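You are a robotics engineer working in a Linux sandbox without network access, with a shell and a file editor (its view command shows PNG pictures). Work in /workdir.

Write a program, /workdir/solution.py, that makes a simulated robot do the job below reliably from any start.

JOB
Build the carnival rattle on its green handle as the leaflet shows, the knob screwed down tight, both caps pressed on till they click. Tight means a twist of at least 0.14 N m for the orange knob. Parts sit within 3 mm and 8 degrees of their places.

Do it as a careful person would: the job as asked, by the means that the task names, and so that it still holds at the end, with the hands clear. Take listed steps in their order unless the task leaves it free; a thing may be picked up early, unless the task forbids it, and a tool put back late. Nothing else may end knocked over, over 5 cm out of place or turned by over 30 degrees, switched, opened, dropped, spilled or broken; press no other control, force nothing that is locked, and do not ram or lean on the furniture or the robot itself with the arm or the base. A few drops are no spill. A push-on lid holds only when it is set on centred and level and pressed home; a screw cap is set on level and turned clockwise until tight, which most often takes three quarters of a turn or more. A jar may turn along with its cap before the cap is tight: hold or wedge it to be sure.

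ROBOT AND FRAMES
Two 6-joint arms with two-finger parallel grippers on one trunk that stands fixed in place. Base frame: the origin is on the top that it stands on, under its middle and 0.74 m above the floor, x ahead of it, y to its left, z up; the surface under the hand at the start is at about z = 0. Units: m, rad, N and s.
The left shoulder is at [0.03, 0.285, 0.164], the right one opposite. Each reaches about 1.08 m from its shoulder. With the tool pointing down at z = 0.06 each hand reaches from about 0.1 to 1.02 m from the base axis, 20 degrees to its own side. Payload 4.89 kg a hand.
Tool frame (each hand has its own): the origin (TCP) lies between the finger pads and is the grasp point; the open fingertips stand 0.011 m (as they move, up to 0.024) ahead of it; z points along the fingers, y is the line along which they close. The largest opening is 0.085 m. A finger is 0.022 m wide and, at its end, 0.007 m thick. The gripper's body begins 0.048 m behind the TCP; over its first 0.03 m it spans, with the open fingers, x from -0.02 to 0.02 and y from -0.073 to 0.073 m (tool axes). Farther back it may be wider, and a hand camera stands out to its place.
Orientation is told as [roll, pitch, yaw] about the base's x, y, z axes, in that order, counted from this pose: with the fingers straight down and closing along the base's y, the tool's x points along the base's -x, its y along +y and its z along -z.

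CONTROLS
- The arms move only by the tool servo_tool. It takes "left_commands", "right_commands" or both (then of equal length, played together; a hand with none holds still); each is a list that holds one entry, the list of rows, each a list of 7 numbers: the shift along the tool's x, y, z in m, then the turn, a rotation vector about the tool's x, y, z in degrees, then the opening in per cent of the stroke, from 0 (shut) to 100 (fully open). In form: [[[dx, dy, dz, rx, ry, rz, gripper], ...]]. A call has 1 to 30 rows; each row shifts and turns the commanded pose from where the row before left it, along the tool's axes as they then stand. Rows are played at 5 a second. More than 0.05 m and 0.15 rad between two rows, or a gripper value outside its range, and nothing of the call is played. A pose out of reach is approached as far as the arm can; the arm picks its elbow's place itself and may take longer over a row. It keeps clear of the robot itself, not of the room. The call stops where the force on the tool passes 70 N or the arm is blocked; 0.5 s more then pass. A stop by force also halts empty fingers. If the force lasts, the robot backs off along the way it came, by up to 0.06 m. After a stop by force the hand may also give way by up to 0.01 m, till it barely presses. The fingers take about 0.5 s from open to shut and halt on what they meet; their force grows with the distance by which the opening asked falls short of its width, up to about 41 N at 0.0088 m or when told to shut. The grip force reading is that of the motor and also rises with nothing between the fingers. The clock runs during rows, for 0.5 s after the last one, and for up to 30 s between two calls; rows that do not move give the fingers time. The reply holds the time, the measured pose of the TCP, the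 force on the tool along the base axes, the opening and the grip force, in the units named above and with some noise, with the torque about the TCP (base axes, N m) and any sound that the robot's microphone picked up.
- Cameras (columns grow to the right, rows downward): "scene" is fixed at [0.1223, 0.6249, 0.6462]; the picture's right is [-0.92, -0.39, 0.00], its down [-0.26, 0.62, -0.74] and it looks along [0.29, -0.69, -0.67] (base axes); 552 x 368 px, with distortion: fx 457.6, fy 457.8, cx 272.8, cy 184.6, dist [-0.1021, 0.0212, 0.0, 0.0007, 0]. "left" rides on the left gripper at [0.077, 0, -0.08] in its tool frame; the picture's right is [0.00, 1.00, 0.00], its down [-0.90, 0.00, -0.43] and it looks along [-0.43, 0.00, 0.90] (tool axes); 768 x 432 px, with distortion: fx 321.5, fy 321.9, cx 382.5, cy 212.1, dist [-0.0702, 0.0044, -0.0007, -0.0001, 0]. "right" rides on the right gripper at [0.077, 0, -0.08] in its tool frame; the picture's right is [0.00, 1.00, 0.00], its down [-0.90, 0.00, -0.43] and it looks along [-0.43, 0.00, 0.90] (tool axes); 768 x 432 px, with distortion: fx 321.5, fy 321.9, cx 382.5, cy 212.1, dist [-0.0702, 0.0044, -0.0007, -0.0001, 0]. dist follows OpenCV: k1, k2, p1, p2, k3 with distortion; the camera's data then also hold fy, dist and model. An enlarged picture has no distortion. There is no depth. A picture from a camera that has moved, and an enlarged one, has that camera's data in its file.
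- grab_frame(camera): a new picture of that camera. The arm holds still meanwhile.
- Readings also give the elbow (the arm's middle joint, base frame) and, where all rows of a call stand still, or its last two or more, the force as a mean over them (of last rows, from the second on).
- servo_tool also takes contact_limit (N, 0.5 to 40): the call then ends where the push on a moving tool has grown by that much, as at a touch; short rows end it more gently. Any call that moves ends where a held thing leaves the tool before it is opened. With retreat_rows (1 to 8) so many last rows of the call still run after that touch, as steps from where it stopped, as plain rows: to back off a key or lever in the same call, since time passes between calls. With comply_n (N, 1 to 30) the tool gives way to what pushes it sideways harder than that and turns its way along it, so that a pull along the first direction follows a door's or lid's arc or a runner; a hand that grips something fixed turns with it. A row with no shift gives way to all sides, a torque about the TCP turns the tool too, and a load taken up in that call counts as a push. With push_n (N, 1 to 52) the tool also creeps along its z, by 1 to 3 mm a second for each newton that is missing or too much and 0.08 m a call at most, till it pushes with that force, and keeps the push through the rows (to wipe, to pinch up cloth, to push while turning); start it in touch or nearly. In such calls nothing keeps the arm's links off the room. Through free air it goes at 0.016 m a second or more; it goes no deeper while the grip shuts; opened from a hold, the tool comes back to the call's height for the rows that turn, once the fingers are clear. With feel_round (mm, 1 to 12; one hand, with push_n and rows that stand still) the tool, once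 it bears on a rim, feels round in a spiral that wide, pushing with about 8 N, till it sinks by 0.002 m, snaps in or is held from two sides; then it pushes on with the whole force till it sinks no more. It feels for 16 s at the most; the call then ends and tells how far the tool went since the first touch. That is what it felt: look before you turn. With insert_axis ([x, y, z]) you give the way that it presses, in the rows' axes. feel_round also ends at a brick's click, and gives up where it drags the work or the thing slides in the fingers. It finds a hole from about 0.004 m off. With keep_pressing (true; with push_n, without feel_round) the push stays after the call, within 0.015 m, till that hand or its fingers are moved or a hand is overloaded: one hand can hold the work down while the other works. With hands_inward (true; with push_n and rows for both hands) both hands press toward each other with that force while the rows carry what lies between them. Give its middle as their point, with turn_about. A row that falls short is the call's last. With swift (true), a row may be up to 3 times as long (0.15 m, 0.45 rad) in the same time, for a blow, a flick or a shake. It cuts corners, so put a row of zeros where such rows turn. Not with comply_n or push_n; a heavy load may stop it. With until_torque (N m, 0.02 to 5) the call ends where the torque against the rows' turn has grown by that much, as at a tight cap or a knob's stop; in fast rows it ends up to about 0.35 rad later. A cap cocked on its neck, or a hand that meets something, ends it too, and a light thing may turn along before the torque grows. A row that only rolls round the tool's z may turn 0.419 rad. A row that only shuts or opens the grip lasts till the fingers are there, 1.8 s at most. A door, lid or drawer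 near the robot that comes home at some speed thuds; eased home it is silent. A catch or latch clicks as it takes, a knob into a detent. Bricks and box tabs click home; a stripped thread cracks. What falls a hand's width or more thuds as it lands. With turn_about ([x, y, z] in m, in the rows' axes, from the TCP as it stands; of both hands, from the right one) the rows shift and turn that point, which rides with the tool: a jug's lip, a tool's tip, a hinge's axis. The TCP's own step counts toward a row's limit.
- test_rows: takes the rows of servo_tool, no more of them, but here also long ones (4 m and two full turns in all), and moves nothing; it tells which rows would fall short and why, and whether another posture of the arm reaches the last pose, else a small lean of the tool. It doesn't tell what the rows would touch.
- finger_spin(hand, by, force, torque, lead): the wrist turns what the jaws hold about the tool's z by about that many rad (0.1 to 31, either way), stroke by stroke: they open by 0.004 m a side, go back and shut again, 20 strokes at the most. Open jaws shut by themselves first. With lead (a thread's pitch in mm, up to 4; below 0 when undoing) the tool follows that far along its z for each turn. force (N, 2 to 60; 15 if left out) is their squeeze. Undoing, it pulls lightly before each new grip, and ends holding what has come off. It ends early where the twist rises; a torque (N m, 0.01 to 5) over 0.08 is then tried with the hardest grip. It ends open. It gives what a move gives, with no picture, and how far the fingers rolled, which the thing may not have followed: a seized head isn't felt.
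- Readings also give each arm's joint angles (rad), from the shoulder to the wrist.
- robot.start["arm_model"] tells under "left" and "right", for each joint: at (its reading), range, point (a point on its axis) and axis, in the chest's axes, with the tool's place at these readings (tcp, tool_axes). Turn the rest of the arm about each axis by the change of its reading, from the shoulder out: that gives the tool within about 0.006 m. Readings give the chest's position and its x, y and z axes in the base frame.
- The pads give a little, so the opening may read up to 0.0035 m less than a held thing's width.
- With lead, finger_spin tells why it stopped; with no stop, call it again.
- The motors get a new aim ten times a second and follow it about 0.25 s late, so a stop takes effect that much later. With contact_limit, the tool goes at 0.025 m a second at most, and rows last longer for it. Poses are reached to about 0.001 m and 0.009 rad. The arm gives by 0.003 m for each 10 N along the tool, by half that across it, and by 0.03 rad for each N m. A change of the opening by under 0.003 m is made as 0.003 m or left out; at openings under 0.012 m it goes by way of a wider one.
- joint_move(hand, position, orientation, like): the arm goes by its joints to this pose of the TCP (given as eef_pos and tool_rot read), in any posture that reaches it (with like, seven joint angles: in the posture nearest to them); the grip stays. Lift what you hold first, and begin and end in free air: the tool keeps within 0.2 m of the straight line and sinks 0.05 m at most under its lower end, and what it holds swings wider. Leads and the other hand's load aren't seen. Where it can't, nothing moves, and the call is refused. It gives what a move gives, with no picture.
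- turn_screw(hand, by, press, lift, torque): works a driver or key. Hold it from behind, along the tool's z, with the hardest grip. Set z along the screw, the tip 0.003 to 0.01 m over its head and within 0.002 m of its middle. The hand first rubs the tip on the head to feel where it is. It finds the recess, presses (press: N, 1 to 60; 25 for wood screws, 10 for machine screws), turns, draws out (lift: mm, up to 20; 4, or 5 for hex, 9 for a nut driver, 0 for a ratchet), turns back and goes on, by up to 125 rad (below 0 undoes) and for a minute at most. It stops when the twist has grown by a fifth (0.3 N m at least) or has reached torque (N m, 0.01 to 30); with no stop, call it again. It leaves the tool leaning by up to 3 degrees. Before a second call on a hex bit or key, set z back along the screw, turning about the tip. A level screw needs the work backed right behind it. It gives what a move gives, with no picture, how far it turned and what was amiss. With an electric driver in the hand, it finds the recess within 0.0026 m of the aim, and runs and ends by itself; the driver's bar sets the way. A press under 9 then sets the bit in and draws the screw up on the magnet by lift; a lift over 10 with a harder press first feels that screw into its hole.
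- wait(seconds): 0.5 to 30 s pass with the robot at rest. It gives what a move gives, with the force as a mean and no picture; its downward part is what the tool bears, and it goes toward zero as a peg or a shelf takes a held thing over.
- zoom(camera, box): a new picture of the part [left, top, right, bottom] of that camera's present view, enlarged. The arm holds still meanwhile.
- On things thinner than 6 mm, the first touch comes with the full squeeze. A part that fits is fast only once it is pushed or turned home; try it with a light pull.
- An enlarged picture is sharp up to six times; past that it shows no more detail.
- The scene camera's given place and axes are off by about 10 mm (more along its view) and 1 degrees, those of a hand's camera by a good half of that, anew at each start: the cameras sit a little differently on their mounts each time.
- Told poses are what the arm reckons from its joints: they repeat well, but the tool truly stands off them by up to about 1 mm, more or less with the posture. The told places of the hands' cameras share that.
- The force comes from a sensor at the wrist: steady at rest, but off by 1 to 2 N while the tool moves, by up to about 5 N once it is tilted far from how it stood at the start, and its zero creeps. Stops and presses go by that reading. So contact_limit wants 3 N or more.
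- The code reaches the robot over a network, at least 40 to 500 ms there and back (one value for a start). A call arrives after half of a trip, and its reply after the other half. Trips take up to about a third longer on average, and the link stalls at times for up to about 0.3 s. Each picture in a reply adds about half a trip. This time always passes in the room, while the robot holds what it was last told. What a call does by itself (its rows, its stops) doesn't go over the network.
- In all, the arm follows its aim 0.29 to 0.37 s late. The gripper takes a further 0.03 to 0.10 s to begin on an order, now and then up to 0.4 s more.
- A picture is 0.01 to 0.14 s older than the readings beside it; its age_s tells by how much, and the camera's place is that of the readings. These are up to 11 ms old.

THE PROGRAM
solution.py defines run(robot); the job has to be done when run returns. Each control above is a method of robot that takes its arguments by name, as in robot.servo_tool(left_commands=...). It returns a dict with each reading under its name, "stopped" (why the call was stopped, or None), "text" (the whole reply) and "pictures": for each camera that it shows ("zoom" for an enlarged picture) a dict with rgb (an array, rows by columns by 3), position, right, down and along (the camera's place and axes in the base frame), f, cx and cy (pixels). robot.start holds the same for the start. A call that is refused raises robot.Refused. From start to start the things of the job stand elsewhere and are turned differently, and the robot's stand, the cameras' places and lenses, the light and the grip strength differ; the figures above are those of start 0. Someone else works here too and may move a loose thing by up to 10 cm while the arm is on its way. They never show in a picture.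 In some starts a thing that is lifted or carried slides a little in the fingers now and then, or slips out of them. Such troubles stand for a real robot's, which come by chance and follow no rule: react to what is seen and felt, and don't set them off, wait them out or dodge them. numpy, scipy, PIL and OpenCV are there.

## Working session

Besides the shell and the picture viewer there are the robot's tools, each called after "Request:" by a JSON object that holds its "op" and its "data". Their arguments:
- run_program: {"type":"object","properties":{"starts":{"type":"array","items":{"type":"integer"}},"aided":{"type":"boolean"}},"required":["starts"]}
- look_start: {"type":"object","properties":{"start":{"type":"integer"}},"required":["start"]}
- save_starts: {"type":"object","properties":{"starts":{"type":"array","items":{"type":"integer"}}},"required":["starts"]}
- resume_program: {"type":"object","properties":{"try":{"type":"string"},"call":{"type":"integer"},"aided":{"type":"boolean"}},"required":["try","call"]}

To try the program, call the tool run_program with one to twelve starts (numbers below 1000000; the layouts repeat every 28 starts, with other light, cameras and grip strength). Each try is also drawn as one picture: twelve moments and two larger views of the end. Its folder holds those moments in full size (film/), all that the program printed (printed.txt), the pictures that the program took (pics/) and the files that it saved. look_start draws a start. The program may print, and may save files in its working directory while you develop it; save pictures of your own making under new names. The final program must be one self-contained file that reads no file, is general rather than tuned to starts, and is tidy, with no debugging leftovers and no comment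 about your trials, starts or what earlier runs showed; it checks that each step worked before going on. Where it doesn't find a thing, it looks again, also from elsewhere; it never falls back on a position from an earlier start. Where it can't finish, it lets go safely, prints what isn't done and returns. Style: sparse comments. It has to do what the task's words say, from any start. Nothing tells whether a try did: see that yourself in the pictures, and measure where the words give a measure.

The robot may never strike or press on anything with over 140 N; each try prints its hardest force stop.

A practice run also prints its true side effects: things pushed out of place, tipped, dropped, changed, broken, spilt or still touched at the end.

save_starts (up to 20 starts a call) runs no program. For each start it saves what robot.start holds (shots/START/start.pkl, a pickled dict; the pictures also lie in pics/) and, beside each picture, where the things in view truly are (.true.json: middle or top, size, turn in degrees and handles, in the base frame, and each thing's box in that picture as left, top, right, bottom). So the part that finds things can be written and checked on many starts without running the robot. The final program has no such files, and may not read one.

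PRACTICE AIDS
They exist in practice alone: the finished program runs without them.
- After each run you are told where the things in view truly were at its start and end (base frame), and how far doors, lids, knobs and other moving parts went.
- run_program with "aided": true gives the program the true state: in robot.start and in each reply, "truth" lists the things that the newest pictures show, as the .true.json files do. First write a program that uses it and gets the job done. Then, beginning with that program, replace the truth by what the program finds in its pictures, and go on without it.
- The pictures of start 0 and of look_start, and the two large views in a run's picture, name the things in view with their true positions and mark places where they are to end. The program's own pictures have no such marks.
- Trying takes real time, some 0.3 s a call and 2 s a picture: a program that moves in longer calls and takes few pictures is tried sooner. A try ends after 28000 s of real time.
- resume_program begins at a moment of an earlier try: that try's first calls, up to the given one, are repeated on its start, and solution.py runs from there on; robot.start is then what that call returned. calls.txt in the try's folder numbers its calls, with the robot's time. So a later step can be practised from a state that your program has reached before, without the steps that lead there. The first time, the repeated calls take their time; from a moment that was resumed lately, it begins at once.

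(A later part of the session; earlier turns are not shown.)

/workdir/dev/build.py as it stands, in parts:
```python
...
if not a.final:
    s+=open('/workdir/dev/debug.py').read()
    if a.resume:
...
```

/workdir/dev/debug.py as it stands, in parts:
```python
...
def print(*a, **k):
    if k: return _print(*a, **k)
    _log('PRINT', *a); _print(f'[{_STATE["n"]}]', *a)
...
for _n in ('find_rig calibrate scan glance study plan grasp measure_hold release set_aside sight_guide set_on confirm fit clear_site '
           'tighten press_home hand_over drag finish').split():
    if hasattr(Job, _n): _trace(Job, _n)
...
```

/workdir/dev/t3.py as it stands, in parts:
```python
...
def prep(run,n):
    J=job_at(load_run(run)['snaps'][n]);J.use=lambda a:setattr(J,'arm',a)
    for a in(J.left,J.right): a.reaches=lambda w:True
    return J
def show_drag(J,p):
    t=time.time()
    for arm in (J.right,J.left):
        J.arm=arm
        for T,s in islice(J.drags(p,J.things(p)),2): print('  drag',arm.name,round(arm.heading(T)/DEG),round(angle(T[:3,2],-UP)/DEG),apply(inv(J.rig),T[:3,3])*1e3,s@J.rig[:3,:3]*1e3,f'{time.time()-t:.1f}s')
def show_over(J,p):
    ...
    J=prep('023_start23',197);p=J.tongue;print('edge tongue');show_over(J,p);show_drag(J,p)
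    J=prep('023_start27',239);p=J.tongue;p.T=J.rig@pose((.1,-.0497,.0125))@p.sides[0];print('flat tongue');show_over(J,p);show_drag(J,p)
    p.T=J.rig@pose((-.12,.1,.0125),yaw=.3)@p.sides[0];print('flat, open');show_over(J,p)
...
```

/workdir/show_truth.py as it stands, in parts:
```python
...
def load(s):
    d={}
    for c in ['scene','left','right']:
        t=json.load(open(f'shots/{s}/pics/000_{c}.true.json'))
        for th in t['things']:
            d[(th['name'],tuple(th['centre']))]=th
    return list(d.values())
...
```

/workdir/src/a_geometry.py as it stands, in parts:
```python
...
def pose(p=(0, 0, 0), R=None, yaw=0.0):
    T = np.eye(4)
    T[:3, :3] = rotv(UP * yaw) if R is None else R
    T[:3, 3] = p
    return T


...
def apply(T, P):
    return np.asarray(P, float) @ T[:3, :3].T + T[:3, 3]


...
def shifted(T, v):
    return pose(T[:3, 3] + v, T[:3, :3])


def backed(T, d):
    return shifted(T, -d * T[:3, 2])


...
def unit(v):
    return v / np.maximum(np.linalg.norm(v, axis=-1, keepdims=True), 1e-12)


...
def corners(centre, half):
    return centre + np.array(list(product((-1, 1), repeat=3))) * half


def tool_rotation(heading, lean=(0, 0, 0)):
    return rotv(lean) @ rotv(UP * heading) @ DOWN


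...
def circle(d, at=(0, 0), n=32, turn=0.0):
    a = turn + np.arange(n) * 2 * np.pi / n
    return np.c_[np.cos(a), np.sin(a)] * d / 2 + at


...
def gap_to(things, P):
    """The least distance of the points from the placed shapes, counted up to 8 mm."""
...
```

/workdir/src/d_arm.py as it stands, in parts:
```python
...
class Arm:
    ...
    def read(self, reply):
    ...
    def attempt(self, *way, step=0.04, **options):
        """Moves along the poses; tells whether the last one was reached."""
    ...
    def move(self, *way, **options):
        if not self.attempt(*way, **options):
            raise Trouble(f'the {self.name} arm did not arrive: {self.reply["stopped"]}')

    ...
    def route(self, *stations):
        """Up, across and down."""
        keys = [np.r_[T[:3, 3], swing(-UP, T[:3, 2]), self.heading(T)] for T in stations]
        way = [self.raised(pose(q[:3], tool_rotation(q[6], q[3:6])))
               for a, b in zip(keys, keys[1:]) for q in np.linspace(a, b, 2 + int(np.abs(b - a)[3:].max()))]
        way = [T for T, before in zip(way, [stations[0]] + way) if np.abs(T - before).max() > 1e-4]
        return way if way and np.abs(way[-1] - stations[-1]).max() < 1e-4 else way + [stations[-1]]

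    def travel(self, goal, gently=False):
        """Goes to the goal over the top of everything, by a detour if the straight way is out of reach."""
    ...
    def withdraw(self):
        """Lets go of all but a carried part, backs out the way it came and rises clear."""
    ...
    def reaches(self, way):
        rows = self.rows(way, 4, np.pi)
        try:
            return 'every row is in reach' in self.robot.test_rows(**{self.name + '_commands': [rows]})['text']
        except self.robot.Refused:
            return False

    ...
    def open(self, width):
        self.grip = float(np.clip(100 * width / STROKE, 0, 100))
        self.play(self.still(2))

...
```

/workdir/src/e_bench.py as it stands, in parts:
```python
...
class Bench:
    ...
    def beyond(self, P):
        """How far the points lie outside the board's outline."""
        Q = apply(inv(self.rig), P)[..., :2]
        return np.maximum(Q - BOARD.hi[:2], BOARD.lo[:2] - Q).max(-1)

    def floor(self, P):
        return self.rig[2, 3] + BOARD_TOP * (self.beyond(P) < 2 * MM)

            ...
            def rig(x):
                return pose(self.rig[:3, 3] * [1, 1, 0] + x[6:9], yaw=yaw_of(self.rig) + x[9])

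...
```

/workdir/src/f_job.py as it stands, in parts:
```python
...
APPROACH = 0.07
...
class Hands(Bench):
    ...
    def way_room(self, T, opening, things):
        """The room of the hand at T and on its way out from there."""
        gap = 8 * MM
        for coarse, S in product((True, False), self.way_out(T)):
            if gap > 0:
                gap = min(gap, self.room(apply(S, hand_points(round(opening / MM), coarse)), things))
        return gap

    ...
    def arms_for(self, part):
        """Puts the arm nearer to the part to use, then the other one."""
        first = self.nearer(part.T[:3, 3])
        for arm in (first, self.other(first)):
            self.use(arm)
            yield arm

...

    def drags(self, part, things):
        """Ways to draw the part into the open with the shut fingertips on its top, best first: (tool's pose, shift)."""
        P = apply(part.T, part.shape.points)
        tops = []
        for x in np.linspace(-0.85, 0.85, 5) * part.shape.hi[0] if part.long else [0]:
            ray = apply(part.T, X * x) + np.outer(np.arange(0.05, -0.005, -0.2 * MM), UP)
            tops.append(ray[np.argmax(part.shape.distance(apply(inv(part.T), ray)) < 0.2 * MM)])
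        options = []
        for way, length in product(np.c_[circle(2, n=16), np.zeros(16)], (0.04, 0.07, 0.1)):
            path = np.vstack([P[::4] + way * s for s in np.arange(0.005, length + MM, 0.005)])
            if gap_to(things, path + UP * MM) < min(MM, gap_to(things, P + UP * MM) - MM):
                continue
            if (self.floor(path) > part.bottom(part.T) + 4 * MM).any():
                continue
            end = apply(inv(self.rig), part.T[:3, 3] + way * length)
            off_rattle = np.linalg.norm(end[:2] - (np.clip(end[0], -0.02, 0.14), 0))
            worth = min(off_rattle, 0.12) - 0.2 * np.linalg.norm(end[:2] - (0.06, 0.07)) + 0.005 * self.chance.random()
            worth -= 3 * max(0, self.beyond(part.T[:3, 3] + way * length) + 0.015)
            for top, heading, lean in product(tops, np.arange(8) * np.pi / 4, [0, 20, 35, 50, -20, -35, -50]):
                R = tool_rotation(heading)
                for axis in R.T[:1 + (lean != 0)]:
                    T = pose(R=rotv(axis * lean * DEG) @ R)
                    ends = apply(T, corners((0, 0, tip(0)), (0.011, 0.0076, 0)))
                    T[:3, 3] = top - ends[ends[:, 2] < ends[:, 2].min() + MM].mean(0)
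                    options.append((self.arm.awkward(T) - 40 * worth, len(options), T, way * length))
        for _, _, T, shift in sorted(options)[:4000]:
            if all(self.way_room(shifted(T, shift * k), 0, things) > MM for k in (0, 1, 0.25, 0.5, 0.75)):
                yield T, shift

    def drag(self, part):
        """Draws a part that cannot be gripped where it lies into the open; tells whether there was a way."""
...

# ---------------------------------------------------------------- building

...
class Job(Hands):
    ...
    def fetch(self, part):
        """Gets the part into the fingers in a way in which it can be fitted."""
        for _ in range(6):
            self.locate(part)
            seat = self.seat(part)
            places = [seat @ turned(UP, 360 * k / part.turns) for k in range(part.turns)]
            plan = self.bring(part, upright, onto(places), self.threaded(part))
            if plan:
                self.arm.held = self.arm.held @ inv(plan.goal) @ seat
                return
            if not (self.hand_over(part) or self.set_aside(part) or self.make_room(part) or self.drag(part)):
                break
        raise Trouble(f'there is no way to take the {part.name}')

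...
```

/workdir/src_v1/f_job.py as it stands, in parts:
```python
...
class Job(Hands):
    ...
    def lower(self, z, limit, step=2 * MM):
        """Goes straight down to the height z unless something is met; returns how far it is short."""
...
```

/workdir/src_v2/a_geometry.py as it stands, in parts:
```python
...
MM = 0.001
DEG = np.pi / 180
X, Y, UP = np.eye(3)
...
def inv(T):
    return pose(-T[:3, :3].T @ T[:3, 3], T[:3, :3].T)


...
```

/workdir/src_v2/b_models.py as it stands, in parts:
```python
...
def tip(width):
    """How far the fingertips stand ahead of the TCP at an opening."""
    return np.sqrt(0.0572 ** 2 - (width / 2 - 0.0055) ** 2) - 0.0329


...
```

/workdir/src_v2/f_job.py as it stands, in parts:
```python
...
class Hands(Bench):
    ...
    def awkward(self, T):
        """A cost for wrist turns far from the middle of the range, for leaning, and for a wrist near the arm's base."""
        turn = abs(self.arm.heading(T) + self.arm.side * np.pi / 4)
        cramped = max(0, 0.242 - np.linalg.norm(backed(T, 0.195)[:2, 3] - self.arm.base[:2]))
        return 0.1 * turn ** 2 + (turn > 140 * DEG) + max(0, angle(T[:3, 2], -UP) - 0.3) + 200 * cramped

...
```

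```bash
cd /workdir && python3 - <<'EOF'
import sys;sys.path.insert(0,'dev');from sub import sub
s=open('src/f_job.py').read()
i=s.index('    def drags(self');j=s.index('# ---------------------------------------------------------------- building')
new='''    def shifts(self, part, things):
        """Free ways along which to push the part, each with its worth: away from the rattle, but on the board."""
        P = apply(part.T, part.shape.points[::4]) + UP * MM
        for way, length in product(np.c_[circle(2, n=24), np.zeros(24)] @ self.rig[:3, :3].T, (0.04, 0.07, 0.1)):
            path = np.vstack([P + way * s for s in np.arange(0.005, length + MM, 0.005)])
            if gap_to(things, path) > min(MM, gap_to(things, P) - MM) and np.all(self.floor(path) < path[:, 2] + 4 * MM):
                end = part.T[:3, 3] + way * length
                x, y, _ = apply(inv(self.rig), end)
                worth = min(np.hypot(x - np.clip(x, -0.02, 0.14), y), 0.11) - 0.2 * np.hypot(x - 0.06, y - 0.07)
                worth -= 2 * max(0, self.beyond(end) + 0.015) + part.long * 0.05 * abs(way @ part.T[:3, 1:3]).max()
                yield way, length, worth + 0.005 * self.chance.random()

    def sweeps(self, part):
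        """Where the shut fingertips can start and end to push the part into the open, best first."""
        things, options = self.things(part), []
        P = apply(part.T, part.shape.points)
        for way, length, worth in self.shifts(part, things):
            across = np.cross(UP, way)
            aside = (P - part.T[:3, 3]) @ across
            leans = [0 * way] + [axis * a * DEG for axis in (way, -way, across, -across) for a in (20, 38, 52)]
            for lean, k, off in product(leans, range(4), (0, 0.7, -0.7)):
                T = pose(R=tool_rotation(np.arctan2(way[1], way[0]) + k * np.pi / 2, lean))
                ends = apply(T, corners((0, 0, tip(0)), (0.011, 0.0076, 0)))
                start = part.T[:3, 3] + across * off * aside.max() + way * ((P - part.T[:3, 3]) @ way - 0.022).min()
                start[2] = self.floor(start) + 2 * MM
                T = shifted(T, start - ends[ends[:, 2] < ends[:, 2].min() + MM].mean(0))
                options.append((self.arm.awkward(T) + abs(off) - 40 * worth, T, way * (length + 0.012)))
        for _, T, shift in sorted(options, key=lambda option: option[0]):
            if (all(self.way_room(shifted(T, shift * k), 0, things) > 0.8 * MM for k in (0.5, 0, 1, 0.25, 0.75))
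                    and self.way_room(T, 0, [(part.shape, part.T)]) > 2 * MM):
                yield T, shift

    def sweep(self, part):
        """Pushes a part that cannot be gripped where it lies into the open; tells whether there was a way."""
        for arm in [] if self.arm.part else self.arms_for(part):
            for T, shift in islice(self.sweeps(part), 25):
                if arm.reaches(arm.route(arm.aim, backed(T, APPROACH)) + [T, shifted(T, shift)]):
                    arm.grip = 0.0
                    arm.travel(backed(T, APPROACH), gently=True)
                    arm.exit = arm.aim[:3, 3]
                    arm.move(shifted(T, UP * 2 * MM), step=5 * MM, contact_limit=6)
                    arm.lower(T[2, 3] - 5 * MM, 4, MM)
                    arm.move(shifted(arm.T, UP * 1.2 * MM))
                    arm.attempt(shifted(arm.aim, shift), step=4 * MM, contact_limit=10)
                    arm.attempt(shifted(arm.T, UP * 2 * MM - unit(shift) * 4 * MM))
                    arm.exit = backed(arm.aim, APPROACH)[:3, 3]
                    arm.withdraw()
                    part.fell, part.T = shifted(part.T, shift), None
                    return True
        return False


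'''
open('src/f_job.py','w').write(s[:i]+new+s[j:])
sub('src/f_job.py',("self.drag(part)","self.sweep(part)"))
sub('dev/debug.py',("hand_over drag","hand_over sweep"))
sub('dev/t3.py',("J.drags(p,J.things(p))","J.sweeps(p)"),("J=prep('023_start27',239)","J=prep('023_start27',240)"))
EOF
python3 - <<'EOF'
import pickle
print(sorted(pickle.load(open('/workdir/runs/023_start27/debug.pkl','rb'))['snaps'])[-75:-40])
EOF
python3 dev/t3.py | tail -n +9
```

```text
[202, 203, 204, 205, 206, 210, 214, 218, 222, 224, 226, 228, 229, 230, 231, 232, 233, 234, 238, 240, 242, 244, 245, 246, 247, 248, 249, 250, 254, 256, 258, 260, 261, 262, 263]
3.3764467239379883
edge tongue
  over r90/14>-23/88 c6.6 b17.9 (array([-50.64,   0.  ,  18.59]), array([-13.  ,  -0.  , -19.16]), 24) 4.0s
  drag right 15 52 [180.68 -37.24  36.47] [-108.18  -28.99    0.  ] 4.5s
  drag right 30 38 [175.81 -21.87  38.71] [-96.99 -56.     0.  ] 6.9s
  drag left 15 52 [180.68 -37.24  36.47] [-108.18  -28.99    0.  ] 11.6s
  drag left -165 52 [180.68 -37.24  36.47] [-108.18  -28.99    0.  ] 12.5s
flat tongue
  over NONE None 0.4s
  drag right 0 20 [ 21.4  -47.58  39.35] [112.   0.   0.] 1.1s
  drag right 90 38 [ 21.4  -58.51  36.62] [112.   0.   0.] 1.2s
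  drag left 0 20 [ 21.4  -47.58  39.35] [112.   0.   0.] 2.4s
  drag left 0 38 [ 21.4  -55.83  38.71] [112.   0.   0.] 2.5s
flat, open
  over l-73/0>0/45 c3.4 b1.4 (array([-46.  ,  24.13,  -0.  ]), array([13.  , -0.  , 19.16]), 180) 2.4s
checked flipped
  over r90/0>0/90 c3.1 b9.5 (array([ 15.  ,   0.  , -16.18]), array([-15.  ,   0.  ,  16.18]), 0) 1.4s
blue
  over l-79/14>0/90 c3.0 b9.5 (array([-15.  ,  -0.  , -16.18]), array([15.  ,  0.  , 16.18]), 0) 1.2s
blue
  over l-79/9>0/45 c1.3 b19.0 (array([-35.  ,  24.25,  -0.  ]), array([15.  ,  0.  , 16.18]), 0) 1.5s
blue
  over l-79/9>-180/45 c1.8 b19.0 (array([-35.  , -24.25,   0.  ]), array([15.  ,  0.  , 16.18]), 0) 1.2s
```

```bash
cd /workdir && wc -l src/*.py && ls dev runs && cat src/a_geometry.py src/b_models.py
```

```text
  226 src/a_geometry.py
  152 src/b_models.py
  188 src/c_vision.py
  188 src/d_arm.py
  328 src/e_bench.py
  564 src/f_job.py
 1646 total
dev:
an1.py
an2.py
an3.py
base0.py
build.py
cal1.py
cal2.py
cal3.py
cal4.py
cal5.py
cal6.py
cal7.py
col1.py
debug.py
e_drop.py
e_reach.py
exp1.py
fit2.py
fitdim.py
l.sh
lib.py
models_fit.py
mont.py
motion0.py
mounts.pkl
plan1.py
sub.py
t1.py
t2.py
t3.py
t4.py
v.py

runs:
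003_start0
004_start0
005_start0
006_start0
007_start1
007_start2
008_start0
008_start1
008_start2
008_start24
008_start25
008_start5
008_start6
008_start9
009_start0
010_start0
010_start6
011_start0
011_start6
012_start0
013_start0
014_start0
015_start0
016_start0
017_start0
018_start0
018_start1
018_start2
018_start3
018_start4
018_start6
019_start0
019_start2
019_start4
020_start1
020_start10
020_start11
020_start12
020_start13
020_start14
020_start3
020_start5
020_start6
020_start7
020_start8
020_start9
021_start6
022_start15
022_start16
022_start17
022_start18
022_start19
022_start20
022_start21
022_start22
022_start3
022_start6
023_start2
023_start23
023_start24
023_start25
023_start26
023_start27
"""Builds the carnival rattle: handle, blue plate, cog, block, tongue, checked plate, washer, knob, caps."""
from contextlib import suppress
from dataclasses import dataclass, replace
from functools import lru_cache
from itertools import combinations, islice, product

import cv2
import numpy as np
from scipy.optimize import least_squares
from scipy.spatial.transform import Rotation

MM = 0.001
DEG = np.pi / 180
X, Y, UP = np.eye(3)
DOWN = np.diag([-1.0, 1.0, -1.0])


class Trouble(Exception):
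    """A step did not go as planned."""


# ---------------------------------------------------------------- poses

def rotv(v):
    return Rotation.from_rotvec(v).as_matrix()


def logr(R):
    return Rotation.from_matrix(R[:3, :3]).as_rotvec()


def pose(p=(0, 0, 0), R=None, yaw=0.0):
    T = np.eye(4)
    T[:3, :3] = rotv(UP * yaw) if R is None else R
    T[:3, 3] = p
    return T


def inv(T):
    return pose(-T[:3, :3].T @ T[:3, 3], T[:3, :3].T)


def apply(T, P):
    return np.asarray(P, float) @ T[:3, :3].T + T[:3, 3]


def nudged(T, d):
    """T shifted by d[:3] and turned about its own origin by d[3:], both in the outer axes."""
    return pose(T[:3, 3] + d[:3], rotv(d[3:6]) @ T[:3, :3])


def shifted(T, v):
    return pose(T[:3, 3] + v, T[:3, :3])


def backed(T, d):
    return shifted(T, -d * T[:3, 2])


def offset(A, B):
    return np.r_[A[:3, 3] - B[:3, 3], logr(A[:3, :3] @ B[:3, :3].T)]


def yaw_of(T):
    return np.arctan2(T[1, 0], T[0, 0])


def wrap(a, period=2 * np.pi):
    return (a + period / 2) % period - period / 2


def unit(v):
    return v / np.maximum(np.linalg.norm(v, axis=-1, keepdims=True), 1e-12)


def angle(a, b):
    return np.arccos(np.clip(unit(a) @ unit(b), -1, 1))


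def swing(a, b):
    """The shortest turn that takes the direction a to b."""
    return unit(np.cross(a, b)) * angle(a, b)


def meeting(eyes, points):
    """Where the rays from the eyes through the points pass nearest to each other."""
    across = [np.eye(3) - np.outer(d, d) for d in unit(np.subtract(points, eyes))]
    return np.linalg.solve(sum(across), sum(A @ eye for A, eye in zip(across, eyes)))


def turned(axis, degrees):
    return pose(R=rotv(axis * degrees * DEG))


def corners(centre, half):
    return centre + np.array(list(product((-1, 1), repeat=3))) * half


def tool_rotation(heading, lean=(0, 0, 0)):
    return rotv(lean) @ rotv(UP * heading) @ DOWN


# ---------------------------------------------------------------- shapes (sizes in mm)

def circle(d, at=(0, 0), n=32, turn=0.0):
    a = turn + np.arange(n) * 2 * np.pi / n
    return np.c_[np.cos(a), np.sin(a)] * d / 2 + at


def rect(lx, ly, at=(0, 0), r=0.0):
    signs = np.array([[1, 1], [-1, 1], [-1, -1], [1, -1]])
    if not r:
        return signs * [lx / 2, ly / 2] + at
    arcs = [np.linspace(k, k + 1, 7) * np.pi / 2 for k in range(4)]
    return np.vstack([s * [lx / 2 - r, ly / 2 - r] + r * np.c_[np.cos(a), np.sin(a)]
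                      for s, a in zip(signs, arcs)]) + at


def ring(d, z):
    P = np.c_[circle(d, n=24), np.full(24, z)]
    return list(zip(P, np.roll(P, 1, 0)))


class Solid:
    """An outline drawn up along z through (height, scale) levels, with straight holes and marks on its ends."""

    def __init__(self, outline, levels, tint=None, holes=(), step=1.0, least=1, lines=(), edges=True):
        outline = np.asarray(outline, float) * MM
        self.mid = (outline.min(0) + outline.max(0)) / 2
        self.outline = outline - self.mid
        self.holes = [np.asarray(h, float)[::-1] * MM - self.mid for h in holes]
        levels = np.array([l if np.ndim(l) else (l, 1.0) for l in levels], float)
        self.z, self.scale = levels[:, 0] * MM, levels[:, 1]
        self.lo = np.r_[self.mid + self.outline.min(0), self.z[0]]
        self.hi = np.r_[self.mid + self.outline.max(0), self.z[-1]]
        self.tint, self.step, self.least, self.lines, self.has_edges = tint, step * MM, least, lines, edges
        self.plain_box = len(outline) == 4 and not self.holes and np.all(self.scale == 1)
        self.field = None

    def distance(self, P):
        if self.plain_box:
            q = np.abs(P - (self.lo + self.hi) / 2) - (self.hi - self.lo) / 2
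            return np.linalg.norm(np.maximum(q, 0), axis=-1) + np.minimum(q.max(-1), 0)
        if self.field is None:
            self.cell = max(0.1 * MM, np.ptp(self.outline, axis=0).max() / 900)
            self.half = self.outline.max(0) + 8 * MM
            mask = np.zeros((2 * self.half[::-1] / self.cell).astype(int) + 2, np.uint8)
            cv2.fillPoly(mask, [np.round((c + self.half) / self.cell * 16).astype(np.int32)
                                for c in [self.outline] + self.holes], 1, shift=4)
            self.field = (cv2.distanceTransform(1 - mask, cv2.DIST_L2, 5)
                          - cv2.distanceTransform(mask, cv2.DIST_L2, 5) + mask) * self.cell
        s = np.interp(P[..., 2], self.z, self.scale)
        q = (P[..., :2] - self.mid) / s[..., None]
        inside = np.clip(q, -self.half, self.half)
        i = np.round((inside + self.half) / self.cell).astype(int)
        flat = (self.field[i[..., 1], i[..., 0]] + np.linalg.norm(q - inside, axis=-1)) * s
        tall = np.maximum(self.z[0] - P[..., 2], P[..., 2] - self.z[-1])
        return np.hypot(np.maximum(flat, 0), np.maximum(tall, 0)) + np.minimum(np.maximum(flat, tall), 0)

    def blocks(self, P, eye):
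        """Which of the points P this solid hides from the eye."""
        ray = eye - P
        ray = np.where(np.abs(ray) < 1e-9, 1e-9, ray)
        a, b = (self.lo - P) / ray, (self.hi - P) / ray
        t0, t1 = np.maximum(np.minimum(a, b).max(1), 0), np.minimum(np.maximum(a, b).min(1), 1)
        hit = np.flatnonzero(t1 > t0)
        out = np.zeros(len(P), bool)
        t = t0[hit, None] + (t1 - t0)[hit, None] * np.linspace(0.02, 0.98, 40)
        out[hit] = (self.distance(P[hit, None] + t[..., None] * ray[hit, None]) < -0.12 * MM).any(1)
        return out

    def edges(self):
        """Rows of: point, tangent, the normals of the two faces that meet there, kind (0 outer, 1 hole, 2 mark)."""
        out = []

        def add(a, b, n1, n2, kind):
            n = max(self.least, int(np.linalg.norm(b - a) / self.step + 0.37))
            for t in (np.arange(n) + 0.5) / n:
                out.append(np.r_[a + t * (b - a), unit(b - a), n1, n2, kind])

        for k, loop in enumerate([self.outline] + self.holes):
            levels = [(self.z[0], 1), (self.z[-1], 1)] if k else zip(self.z, self.scale)
            rings = [np.c_[loop * s + self.mid, np.full(len(loop), z)] for z, s in levels]
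            faces = [unit(np.cross(np.roll(a, -1, 0) - a, b - a)) for a, b in zip(rings, rings[1:])]
            around = [np.tile(-UP, (len(loop), 1))] + faces + [np.tile(UP, (len(loop), 1))]
            for j, ring in enumerate(rings):
                for i in range(len(loop)):
                    add(ring[i - 1], ring[i], around[j][i - 1], around[j + 1][i - 1], min(k, 1))
                    if j:
                        add(rings[j - 1][i], ring[i], faces[j - 1][i - 1], faces[j - 1][i], min(k, 1))
        for a, b in np.multiply(self.lines, MM):
            add(a, b, *[UP * np.sign(a[2])] * 2, 2)
        return np.array(out)


def box(lx, ly, at, z0, z1, **more):
    return Solid(rect(lx, ly, at), [z0, z1], **more)


class Shape:
    def __init__(self, *solids):
        self.solids = solids
        rows = [(s.edges(), s.tint) for s in solids if s.has_edges]
        self.edges = np.vstack([e for e, _ in rows] + [np.zeros((0, 13))])
        self.tints = np.array([t or '' for e, t in rows for _ in e])
        self.points = self.edges[:, :3]
        self.lo = np.min([s.lo for s in solids], 0)
        self.hi = np.max([s.hi for s in solids], 0)
        self.corners = corners((self.lo + self.hi) / 2, (self.hi - self.lo) / 2)

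    def distance(self, P):
        return np.min([s.distance(P) for s in self.solids], 0)

    def blocks(self, P, eye):
        return np.any([s.blocks(P, eye) for s in self.solids], 0)


def gap_to(things, P):
    """The least distance of the points from the placed shapes, counted up to 8 mm."""
    gap = 8 * MM
    for shape, T in things:
        L = apply(inv(T), P)
        L = L[np.all((L > shape.lo - 8 * MM) & (L < shape.hi + 8 * MM), 1)]
        if len(L):
            gap = min(gap, shape.distance(L).min())
    return gap


# ---------------------------------------------------------------- the kit
# Rig frame: the origin lies on the table under the handle, x runs to the post, y to the leaflet.

BOARD_TOP = 11 * MM
BOARD, BOARD_CORE = (Shape(box(600, 250, (55, 55), -20, top, edges=False)) for top in (11, 9))
HOLDERS = Shape(*[box(10, 20, (55 + x, 130), 11, 23, edges=False) for x in (-42, 42)],
                *[box(10, 30, (mid + x, 130), 11, 19, edges=False) for mid in (-137, 243) for x in (-60, 60)],
                box(14, 14, (190, 60), 11, 19, edges=False))
POST = Shape(box(28, 48, (118, 0), 11, 96, tint='grey', step=2),
             *[box(28, 4.3, (118, y), 96, 100, tint='grey', step=2) for y in (-21.85, 21.85)])
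STAND = Shape(box(48, 48, (0, 0), 11, 61, tint='grey', step=2))
RIG = Shape(*STAND.solids, *POST.solids)
HANDLE = Shape(Solid(rect(20, 20, r=4.5), [16, 96], edges=False),
               Solid(circle(12.1, n=16), [96, 100, (102, 0.83)]),
               Solid(rect(8, 8), [102, 124.5, (126, 0.76)]),
               Solid(circle(7.7, n=16), [126, 136, (137.6, 0.79)], step=0.5),
               Solid(circle(6.1, n=16), [137.6, 146.5, (148, 0.66)], step=0.5))

PLATE = rect(160, 38, r=8)
PINS = [(62, 10.5), (62, -10.5)]
PIN_TIPS = Shape(*[Solid(circle(6.05, at, n=24), [27, 37.2, (39.2, 0.73)]) for at in PINS])
DIAMONDS = [((80 / 3 * (i + a - 3), s * 9.5, 3), (80 / 3 * (i - 2.5), s * 19 * b, 3))
            for i in range(6) for s in (1, -1) for a in (0, 1) for b in (0, 1)]
TOOTH = np.array([(12.35, -2.1, 0), (18.95, -1.35, 0), (18.95, 1.35, 0), (12.35, 2.1, 0)])
TEETH = np.vstack([apply(turned(UP, 22.5 + 45 * k), TOOTH)[:, :2] for k in range(8)])
SLOTTED = [(18, 19), (-18, 19), (-18, 1.75), (10, 1.75), (10, -1.75), (-18, -1.75), (-18, -19), (18, -19)]
FLIP = turned(X, 180)


class Grip:
    """Two opposite faces of a part: their distance, middle and half sizes, and how far the fingertips go past."""

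    def __init__(self, turn, width, middle, half, depth, cost=0.0):
        self.frame = pose(np.multiply(middle, MM)) @ turn @ pose(R=DOWN)
        self.width, self.depth, self.cost = width * MM, depth * MM, cost
        self.face = np.array([(a * half[0], 0, b * half[1]) for a, b in product(np.linspace(-1, 1, 7), repeat=2)]) * MM


class Thing:
    def __init__(self, shape):
        self.shape, self.T, self.seat = shape, None, pose()


class Part(Thing):
    """A loose part. Its seat and its holder (home) are in the rig frame; it goes on from the height entry and may
    be let go up to proud over its seat. Sides are the other ways in which it can lie."""

    def __init__(self, name, colour, shape, grips, seat, entry, sides, proud=1.5, turns=1, flips=False, home=None):
        super().__init__(shape)
        self.name, self.colour, self.grips, self.sides = name, colour, grips, sides
        self.seat, self.entry, self.proud = pose(np.multiply(seat, MM)), entry * MM, proud * MM
        self.turns, self.flips = turns, flips
        self.alike = [turned(UP, 360 * k / turns) @ F for k in range(turns) for F in [pose(), FLIP][:1 + flips]]
        self.home = home and pose(np.multiply(home, MM))
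        self.radius = np.linalg.norm(shape.points[:, :2], axis=1).max()
        self.long = self.radius > 0.04
        self.blind_hole = turns >= 12 and not flips
        self.fell, self.misses = None, 0
        self.placed = self.clicked = self.done = False

    def bottom(self, T):
        return apply(T, self.shape.points)[:, 2].min()

    def tilt(self, T):
        return np.arccos(np.clip(abs(T[2, 2]) if self.flips else T[2, 2], -1, 1))


def kit():
    """The parts in the leaflet's order."""
    def around(step, start, width, z, half, depth):
        return [Grip(turned(UP, a), width, (0, 0, z), half, depth) for a in range(start, 360, step)]

    def along(places, width, half, depth, turn=pose()):
        return [Grip(turn @ turned(UP, a), width, (s * x, 0, 0), (9, half), depth, cost)
                for a, s in ((0, 1), (180, -1)) for x, cost in places]

    on_edge = [turned(X, 90), turned(X, -90)]
    plate_grips = (along([(0, 0), (15, 0.15), (-15, 0.15), (35, 1), (-35, 1), (55, 1.5), (-55, 1.5)], 38, 3, 6.5)
                   + along([(x, 0) for x in (35, -35, -55)], 6, 19, 0, on_edge[0]))
    tongue_grips = (along([(-13, 0), (0, 1), (13, 1.5), (-30, 1.5), (30, 2), (46, 2.5), (-46, 2.5)], 3, 11, 5)
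                    + along([(x, 0) for x in (25, -25, 46, -46)], 22, 1.5, 4, on_edge[0]))
    cap = Shape(Solid(circle(13.1, n=48), [(-6, 0.94), -5, 3.5, (6, 0.61)], 'pink', step=0.6, lines=ring(6.2, -6)))
    return [
        Part('blue plate', 'blue',
             Shape(Solid(PLATE, [-3, 3], 'blue', [circle(12.5, (-58, 0))], step=2),
                   *[Solid(circle(6.05, at, n=24), [3, 37.2, (39.2, 0.73)]) for at in PINS]),
             plate_grips, (58, 0, 99), 148, [turned(Y, -14.3) @ FLIP, turned(X, 99), turned(X, -99)] + on_edge,
             home=(-137, 130, 22)),
        Part('cog', 'yellow', Shape(Solid(TEETH, [-12, 12], 'yellow', [rect(8.5, 8.5)])),
             around(45, 0, 36, 0, (7, 12), 6), (0, 0, 114), 148, [on_edge[0], on_edge[0] @ turned(UP, 45)],
             turns=4, flips=True),
        Part('block', 'purple',
             Shape(Solid(SLOTTED, [-12, 12], 'purple', [circle(6.6, (2, y)) for _, y in PINS])),
             around(180, 0, 38, 0, (10, 10), 6) + around(180, 90, 36, 0, (10, 10), 6),
             (118, 0, 114), 138, [on_edge[0], turned(Y, 90), turned(Y, -90)], flips=True),
        Part('tongue', None, Shape(box(113.2, 3, (0, 0), -11, 11, step=1.5, least=24)),
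             tongue_grips, (70.5, 0, 113), 126, on_edge[:1], proud=9, turns=2, flips=True, home=(55, 130, 26)),
        Part('checked plate', 'red',
             Shape(Solid(PLATE, [-3, 3], None, [circle(8.3, (-58, 0))] + [circle(6.7, at) for at in PINS],
                         step=2, lines=DIAMONDS)),
             plate_grips, (58, 0, 129), 148, [FLIP] + on_edge, proud=2, home=(243, 130, 22)),
        Part('washer', None, Shape(Solid(circle(22, n=48), [-2, 2], 'grey', [circle(8.5)])),
             around(15, 0, 22, 0, (0, 2), 2), (0, 0, 134), 148, on_edge[:1],
             proud=2.5, turns=24, flips=True, home=(190, 60, 21)),
        Part('knob', 'orange',
             Shape(Solid(circle(28.1, n=12), [(-9, 0.89), -7.5, 5, (9, 0.783)], 'orange', lines=ring(6.4, -9))),
             around(30, 15, 27, -1.2, (3.5, 6.2), 4.8), (0, 0, 146.7), 148, [FLIP, on_edge[0] @ turned(UP, 15)],
             proud=4.5, turns=12),
        *[Part(name, 'pink', cap, around(15, 0, 13, -0.6, (0, 4.1), 2.9), (120, y, 140.2), 138, [FLIP, on_edge[0]],
               turns=24) for name, y in (('first cap', 10.5), ('second cap', -10.5))]]


# ---------------------------------------------------------------- the hand

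STROKE = 0.0852


def tip(width):
    """How far the fingertips stand ahead of the TCP at an opening."""
    return np.sqrt(0.0572 ** 2 - (width / 2 - 0.0055) ** 2) - 0.0329


def hand_boxes(opening_mm):
    """Fingers, knuckles, palm, neck, plug and camera."""
    w, t = opening_mm / 2, tip(opening_mm * MM) / MM
    fingers = [(22, thick, (0, s * (w + thick / 2)), t - top, t - end)
               for thick, top, end in ((7.6, 7, 0), (15, 43, 7)) for s in (1, -1)]
    knuckles = [(40, 0.4 * w + 33, (0, s * (0.8 * w + 18.5)), -54, t - 42) for s in (1, -1)]
    return fingers + knuckles + [(41, 150, (0, 0), -80, -54), (60, 96, (0, 0), -100, -80),
                                 (28, 40, (-44, 0), -124, -82), (70, 54, (67, 0), -122, -78)]


@lru_cache(None)
def hand_shape(opening_mm, boxes=7):
    return Shape(*[box(*b, edges=False) for b in hand_boxes(opening_mm)[:boxes]])


@lru_cache(None)
def hand_points(opening_mm, coarse=False):
    """Points on the hand, its camera and the wrist."""
    def shell(lx, ly, at, z0, z1, step):
        axes = [np.linspace(a, b, 2 + int((b - a) / step)) for a, b in
                ((at[0] - lx / 2, at[0] + lx / 2), (at[1] - ly / 2, at[1] + ly / 2), (z0, z1))]
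        grid = np.stack(np.meshgrid(*axes), -1).reshape(-1, 3)
        return grid[np.any((grid == grid.min(0)) | (grid == grid.max(0)), 1)]

    points = [shell(*b, 25 if coarse else 3 if k < 4 else 6) for k, b in enumerate(hand_boxes(opening_mm))]
    points += [np.c_[circle(np.interp(z, (135, 190), (80, 110))), np.full(32, -z)]
               for z in range(90, 320, 45 if coarse else 9)]
    return np.vstack(points) * MM
```

```bash
cd /workdir && cat src/c_vision.py
```

```text
# ---------------------------------------------------------------- pictures

# Hue, its spread and the least saturation.
HUES = {'blue': (221, 20, 0.38), 'purple': (270, 24, 0.33), 'pink': (333, 17, 0.36), 'red': (358, 11, 0.5),
        'orange': (23, 12, 0.58), 'yellow': (50, 12, 0.56), 'green': (135, 30, 0.33)}


class View:
    """A distortion-free picture with the pose of its camera and what may hide things in it."""

    def __init__(self, pic, T):
        self.rgb = pic['rgb'].astype(np.float32)
        self.f, self.c = float(pic['f']), np.array([pic['cx'], pic['cy']], float)
        self.T = T
        self.size = np.array(self.rgb.shape[1::-1])
        self.smooth = cv2.GaussianBlur(self.rgb, (0, 0), 0.8)
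        self.screens = []
        self.tints = {}

    def project(self, P):
        Q = apply(inv(self.T), P)
        return Q[..., :2] / np.maximum(Q[..., 2:], 1e-4) * self.f + self.c

    def onto(self, uv, z):
        ray = np.c_[(np.atleast_2d(uv) - self.c) / self.f, np.ones(len(np.atleast_2d(uv)))] @ self.T[:3, :3].T
        return self.T[:3, 3] + ray * ((z - self.T[2, 3]) / ray[:, 2:])

    def inside(self, uv, margin=3):
        return np.all((uv > margin) & (uv < self.size - 1 - margin), -1)

    def hidden(self, P, more=()):
        out = np.zeros(len(P), bool)
        for shape, T in list(more) + self.screens:
            out |= shape.blocks(apply(inv(T), P), apply(inv(T), self.T[:3, 3]))
        return out

    def tint(self, name):
        """How much each pixel looks like that colour, 0 to 1."""
        if name not in self.tints:
            hue, strength, _ = cv2.split(cv2.cvtColor(self.smooth + 2, cv2.COLOR_RGB2HSV))
            if name == 'grey':
                like = (0.27 - strength) / 0.1 + 3 * (np.abs(hue - 215) < 45) * (strength < 0.45)
            else:
                mid, spread, least = HUES[name]
                like = np.minimum((spread - np.abs(wrap(hue - mid, 360))) / 6, (strength - least) / 0.12) + 0.5
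            self.tints[name] = np.clip(like, 0, 1).astype(np.float32)
        return self.tints[name]


def sample(image, uv):
    uv = uv.astype(np.float32)
    flat = uv.reshape(len(uv), -1, 2)
    got = cv2.remap(image, flat[..., 0], flat[..., 1], cv2.INTER_LINEAR, borderMode=cv2.BORDER_REPLICATE)
    return got.reshape(uv.shape[:-1] + image.shape[2:])


def seen_edges(view, shape, T):
    """The edge points of a shape that a view shows: index, pixel, outward normal, whether on the outline."""
    E, R = shape.edges, T[:3, :3]
    P = apply(T, E[:, :3])
    eye = unit(view.T[:3, 3] - P) @ R
    f1, f2 = np.sum(eye * E[:, 6:9], 1), np.sum(eye * E[:, 9:12], 1)
    rim = (f1 > 0) != (f2 > 0)
    crease = (f1 > 0) & (f2 > 0) & ((np.sum(E[:, 6:9] * E[:, 9:12], 1) < 0.78) | (E[:, 12] == 2))
    uv = view.project(P)
    along = view.project(P + E[:, 3:6] @ R.T * 1e-4) - uv
    steep = np.abs(np.sum(eye * E[:, 3:6], 1)) > 0.96
    i = np.flatnonzero((rim | crease) & ~steep & view.inside(uv))
    out = unit(E[i, 6:9] + E[i, 9:12]) @ R.T
    free = ~view.hidden(P[i] + out * 0.1 * MM, [(shape, T)])
    i, out = i[free], out[free]
    normal = unit(along[i])[:, ::-1] * [1, -1]
    side = np.sum(normal * (view.project(P[i] + out * 1e-4) - uv[i]), 1)
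    return i, uv[i], normal * np.where(side < 0, -1, 1)[:, None], rim[i]


def find_edges(view, uv, normal, tints, rim, reach):
    """Along each normal, the offset in pixels of the likeliest edge, and its weight."""
    s = np.arange(-reach - 4, reach + 5)
    line = uv[:, None] + s[None, :, None] * normal[:, None]
    across = normal[:, None, ::-1] * [1, -1]
    profile = np.mean([sample(view.smooth, line + k * across) for k in (-2, -1, 0, 1, 2)], 0)
    slope = np.linalg.norm(profile[:, 2:] - profile[:, :-2], axis=2)
    level = profile[:, 1:-1].mean(2) + 25
    strength = slope ** 2 / (slope ** 2 + (0.07 * level) ** 2)
    mid = slope[:, 3:-3]
    peak = (mid >= slope[:, 2:-4]) & (mid >= slope[:, 4:-2])
    score = strength[:, 3:-3] * peak
    for name in set(tints) - {''}:
        k = tints == name
        like = sample(view.tint(name), line[k])
        inner, outer = like[:, :-8], like[:, 8:]
        least = 0.15 if name == 'grey' else 0.45
        score[k] *= least + (1 - least) * np.where(rim[k, None], inner, np.maximum(inner, outer))
    best = np.argmax(score * np.exp(-0.5 * (s[4:-4] / (0.6 * reach)) ** 2), 1)
    n = np.arange(len(uv))
    a, b, c = (slope[n, best + k] for k in (2, 3, 4))
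    return s[4:-4][best] + np.clip(0.5 * (a - c) / np.minimum(a - 2 * b + c, -1e-6), -0.5, 0.5), score[n, best]


def align(views, shape, place, sigma, reaches=(10, 6, 4, 3), x=None):
    """Finds the parameters x (prior: 0 +- sigma) at which place(x, k), the shape's pose in view k, fits the edges.

    Returns x and the share of the edges that lie where the fit has them."""
    sigma = np.asarray(sigma, float)
    x = np.zeros(len(sigma)) if x is None else x
    share = 0.0
    for reach in reaches:
        marks = []
        for k, view in enumerate(views):
            i, uv, normal, rim = seen_edges(view, shape, place(x, k))
            if len(i):
                shift, weight = find_edges(view, uv, normal, shape.tints[i], rim, reach)
                marks.append((k, shape.points[i], normal, uv + shift[:, None] * normal, weight))
        if not marks:
            return x, 0.0

        def misfit(y):
            return np.concatenate([np.sum((views[k].project(apply(place(y, k), P)) - goal) * normal, 1)
                                   for k, P, normal, goal, _ in marks])

        weight = np.concatenate([m[4] for m in marks])
        r = misfit(x)
        J = np.array([(misfit(x + 1e-6 * e) - r) / 1e-6 for e in np.eye(len(x))]).T
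        step = np.zeros(len(x))
        for scale in np.geomspace(0.6 * reach, 0.2 * reach, 6):
            w = 0.3 * weight / (1 + ((r + J @ step) / scale) ** 2) ** 2
            step = -np.linalg.solve(J.T @ (w[:, None] * J) + np.diag(sigma ** -2), J.T @ (w * r) + x / sigma ** 2)
        x = x + step
        share = np.sum((np.abs(misfit(x)) < 1.5) & (weight > 0.16)) / max(len(r), len(shape.points) / 12, 40)
    return x, share


def edge_votes(view, shrink, tint):
    """For 16 directions, how much each pixel of the shrunk picture looks like such an edge of that colour."""
    key = (shrink, tint)
    if key not in view.tints:
        def small(image):
            return cv2.resize(image, None, fx=1 / shrink, fy=1 / shrink, interpolation=cv2.INTER_AREA)
        image = cv2.GaussianBlur(small(view.rgb), (0, 0), 0.7)
        gx, gy = (cv2.Sobel(image, cv2.CV_32F, *d, scale=0.25) for d in ((1, 0), (0, 1)))
        xx, xy, yy = (gx * gx).sum(2), (gx * gy).sum(2), (gy * gy).sum(2)
        floor = (0.09 * (image.mean(2) + 25)) ** 2
        maps = []
        for a in np.arange(16) * np.pi / 8:
            c, s = np.cos(a), np.sin(a)
            vote = ((c * c * xx + 2 * c * s * xy + s * s * yy) / (xx + yy + floor)) ** 2
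            if tint:
                like = small(view.tint(tint))
                vote *= 0.15 + 0.85 * cv2.warpAffine(like, np.array([[1, 0, 2 * c], [0, 1, 2 * s]]), like.shape[::-1])
            maps.append(vote)
        view.tints[key] = np.array(maps, np.float32)
    return view.tints[key]


def search(view, shape, guesses, radius):
    """Slides each guessed pose level by up to radius over the picture; returns (score, pose), best first."""
    found = []
    for T in guesses:
        i, uv, normal, _ = seen_edges(view, shape, T)
        if len(i) < 12:
            continue
        span = radius * view.f / np.linalg.norm(T[:3, 3] - view.T[:3, 3])
        shrink = int(np.clip(np.ceil(span / 30), 1, 4))
        n = int(np.ceil(span / shrink))
        keep = np.linspace(0, len(i) - 1, min(len(i), 250)).astype(int)
        total = np.zeros((2 * n + 1, 2 * n + 1), np.float32)
        for j in keep:
            votes = edge_votes(view, shrink, shape.tints[i[j]])
            vote = votes[int(np.round(np.arctan2(normal[j, 1], normal[j, 0]) * 8 / np.pi)) % 16]
            u, v = np.round((uv[j] + 0.5) / shrink - 0.5).astype(int)
            u0, v0 = max(u - n, 0), max(v - n, 0)
            patch = vote[v0:v + n + 1, u0:u + n + 1]
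            total[v0 - v + n:, u0 - u + n:][:patch.shape[0], :patch.shape[1]] += patch
        v, u = np.unravel_index(np.argmax(total), total.shape)
        mid = apply(T, shape.points[i].mean(0))
        move = view.onto(view.project(mid) + np.array([u - n, v - n]) * shrink, mid[2])[0] - mid
        found.append((total[v, u] / max(len(keep), 40), shifted(T, move)))
    return sorted(found, key=lambda f: -f[0])


def refine(views, shape, T, sigma, reaches=(8, 5, 3, 3)):
    """The pose near T that fits best, and its share; two views may disagree a little across their baseline."""
    across = unit(np.cross((views[-1].T - views[0].T)[:3, 3], UP))
    x, share = align(views, shape, lambda x, k: shifted(nudged(T, x), (k - 0.5) * x[6] * across), [*sigma, MM], reaches)
    return nudged(T, x), share
```

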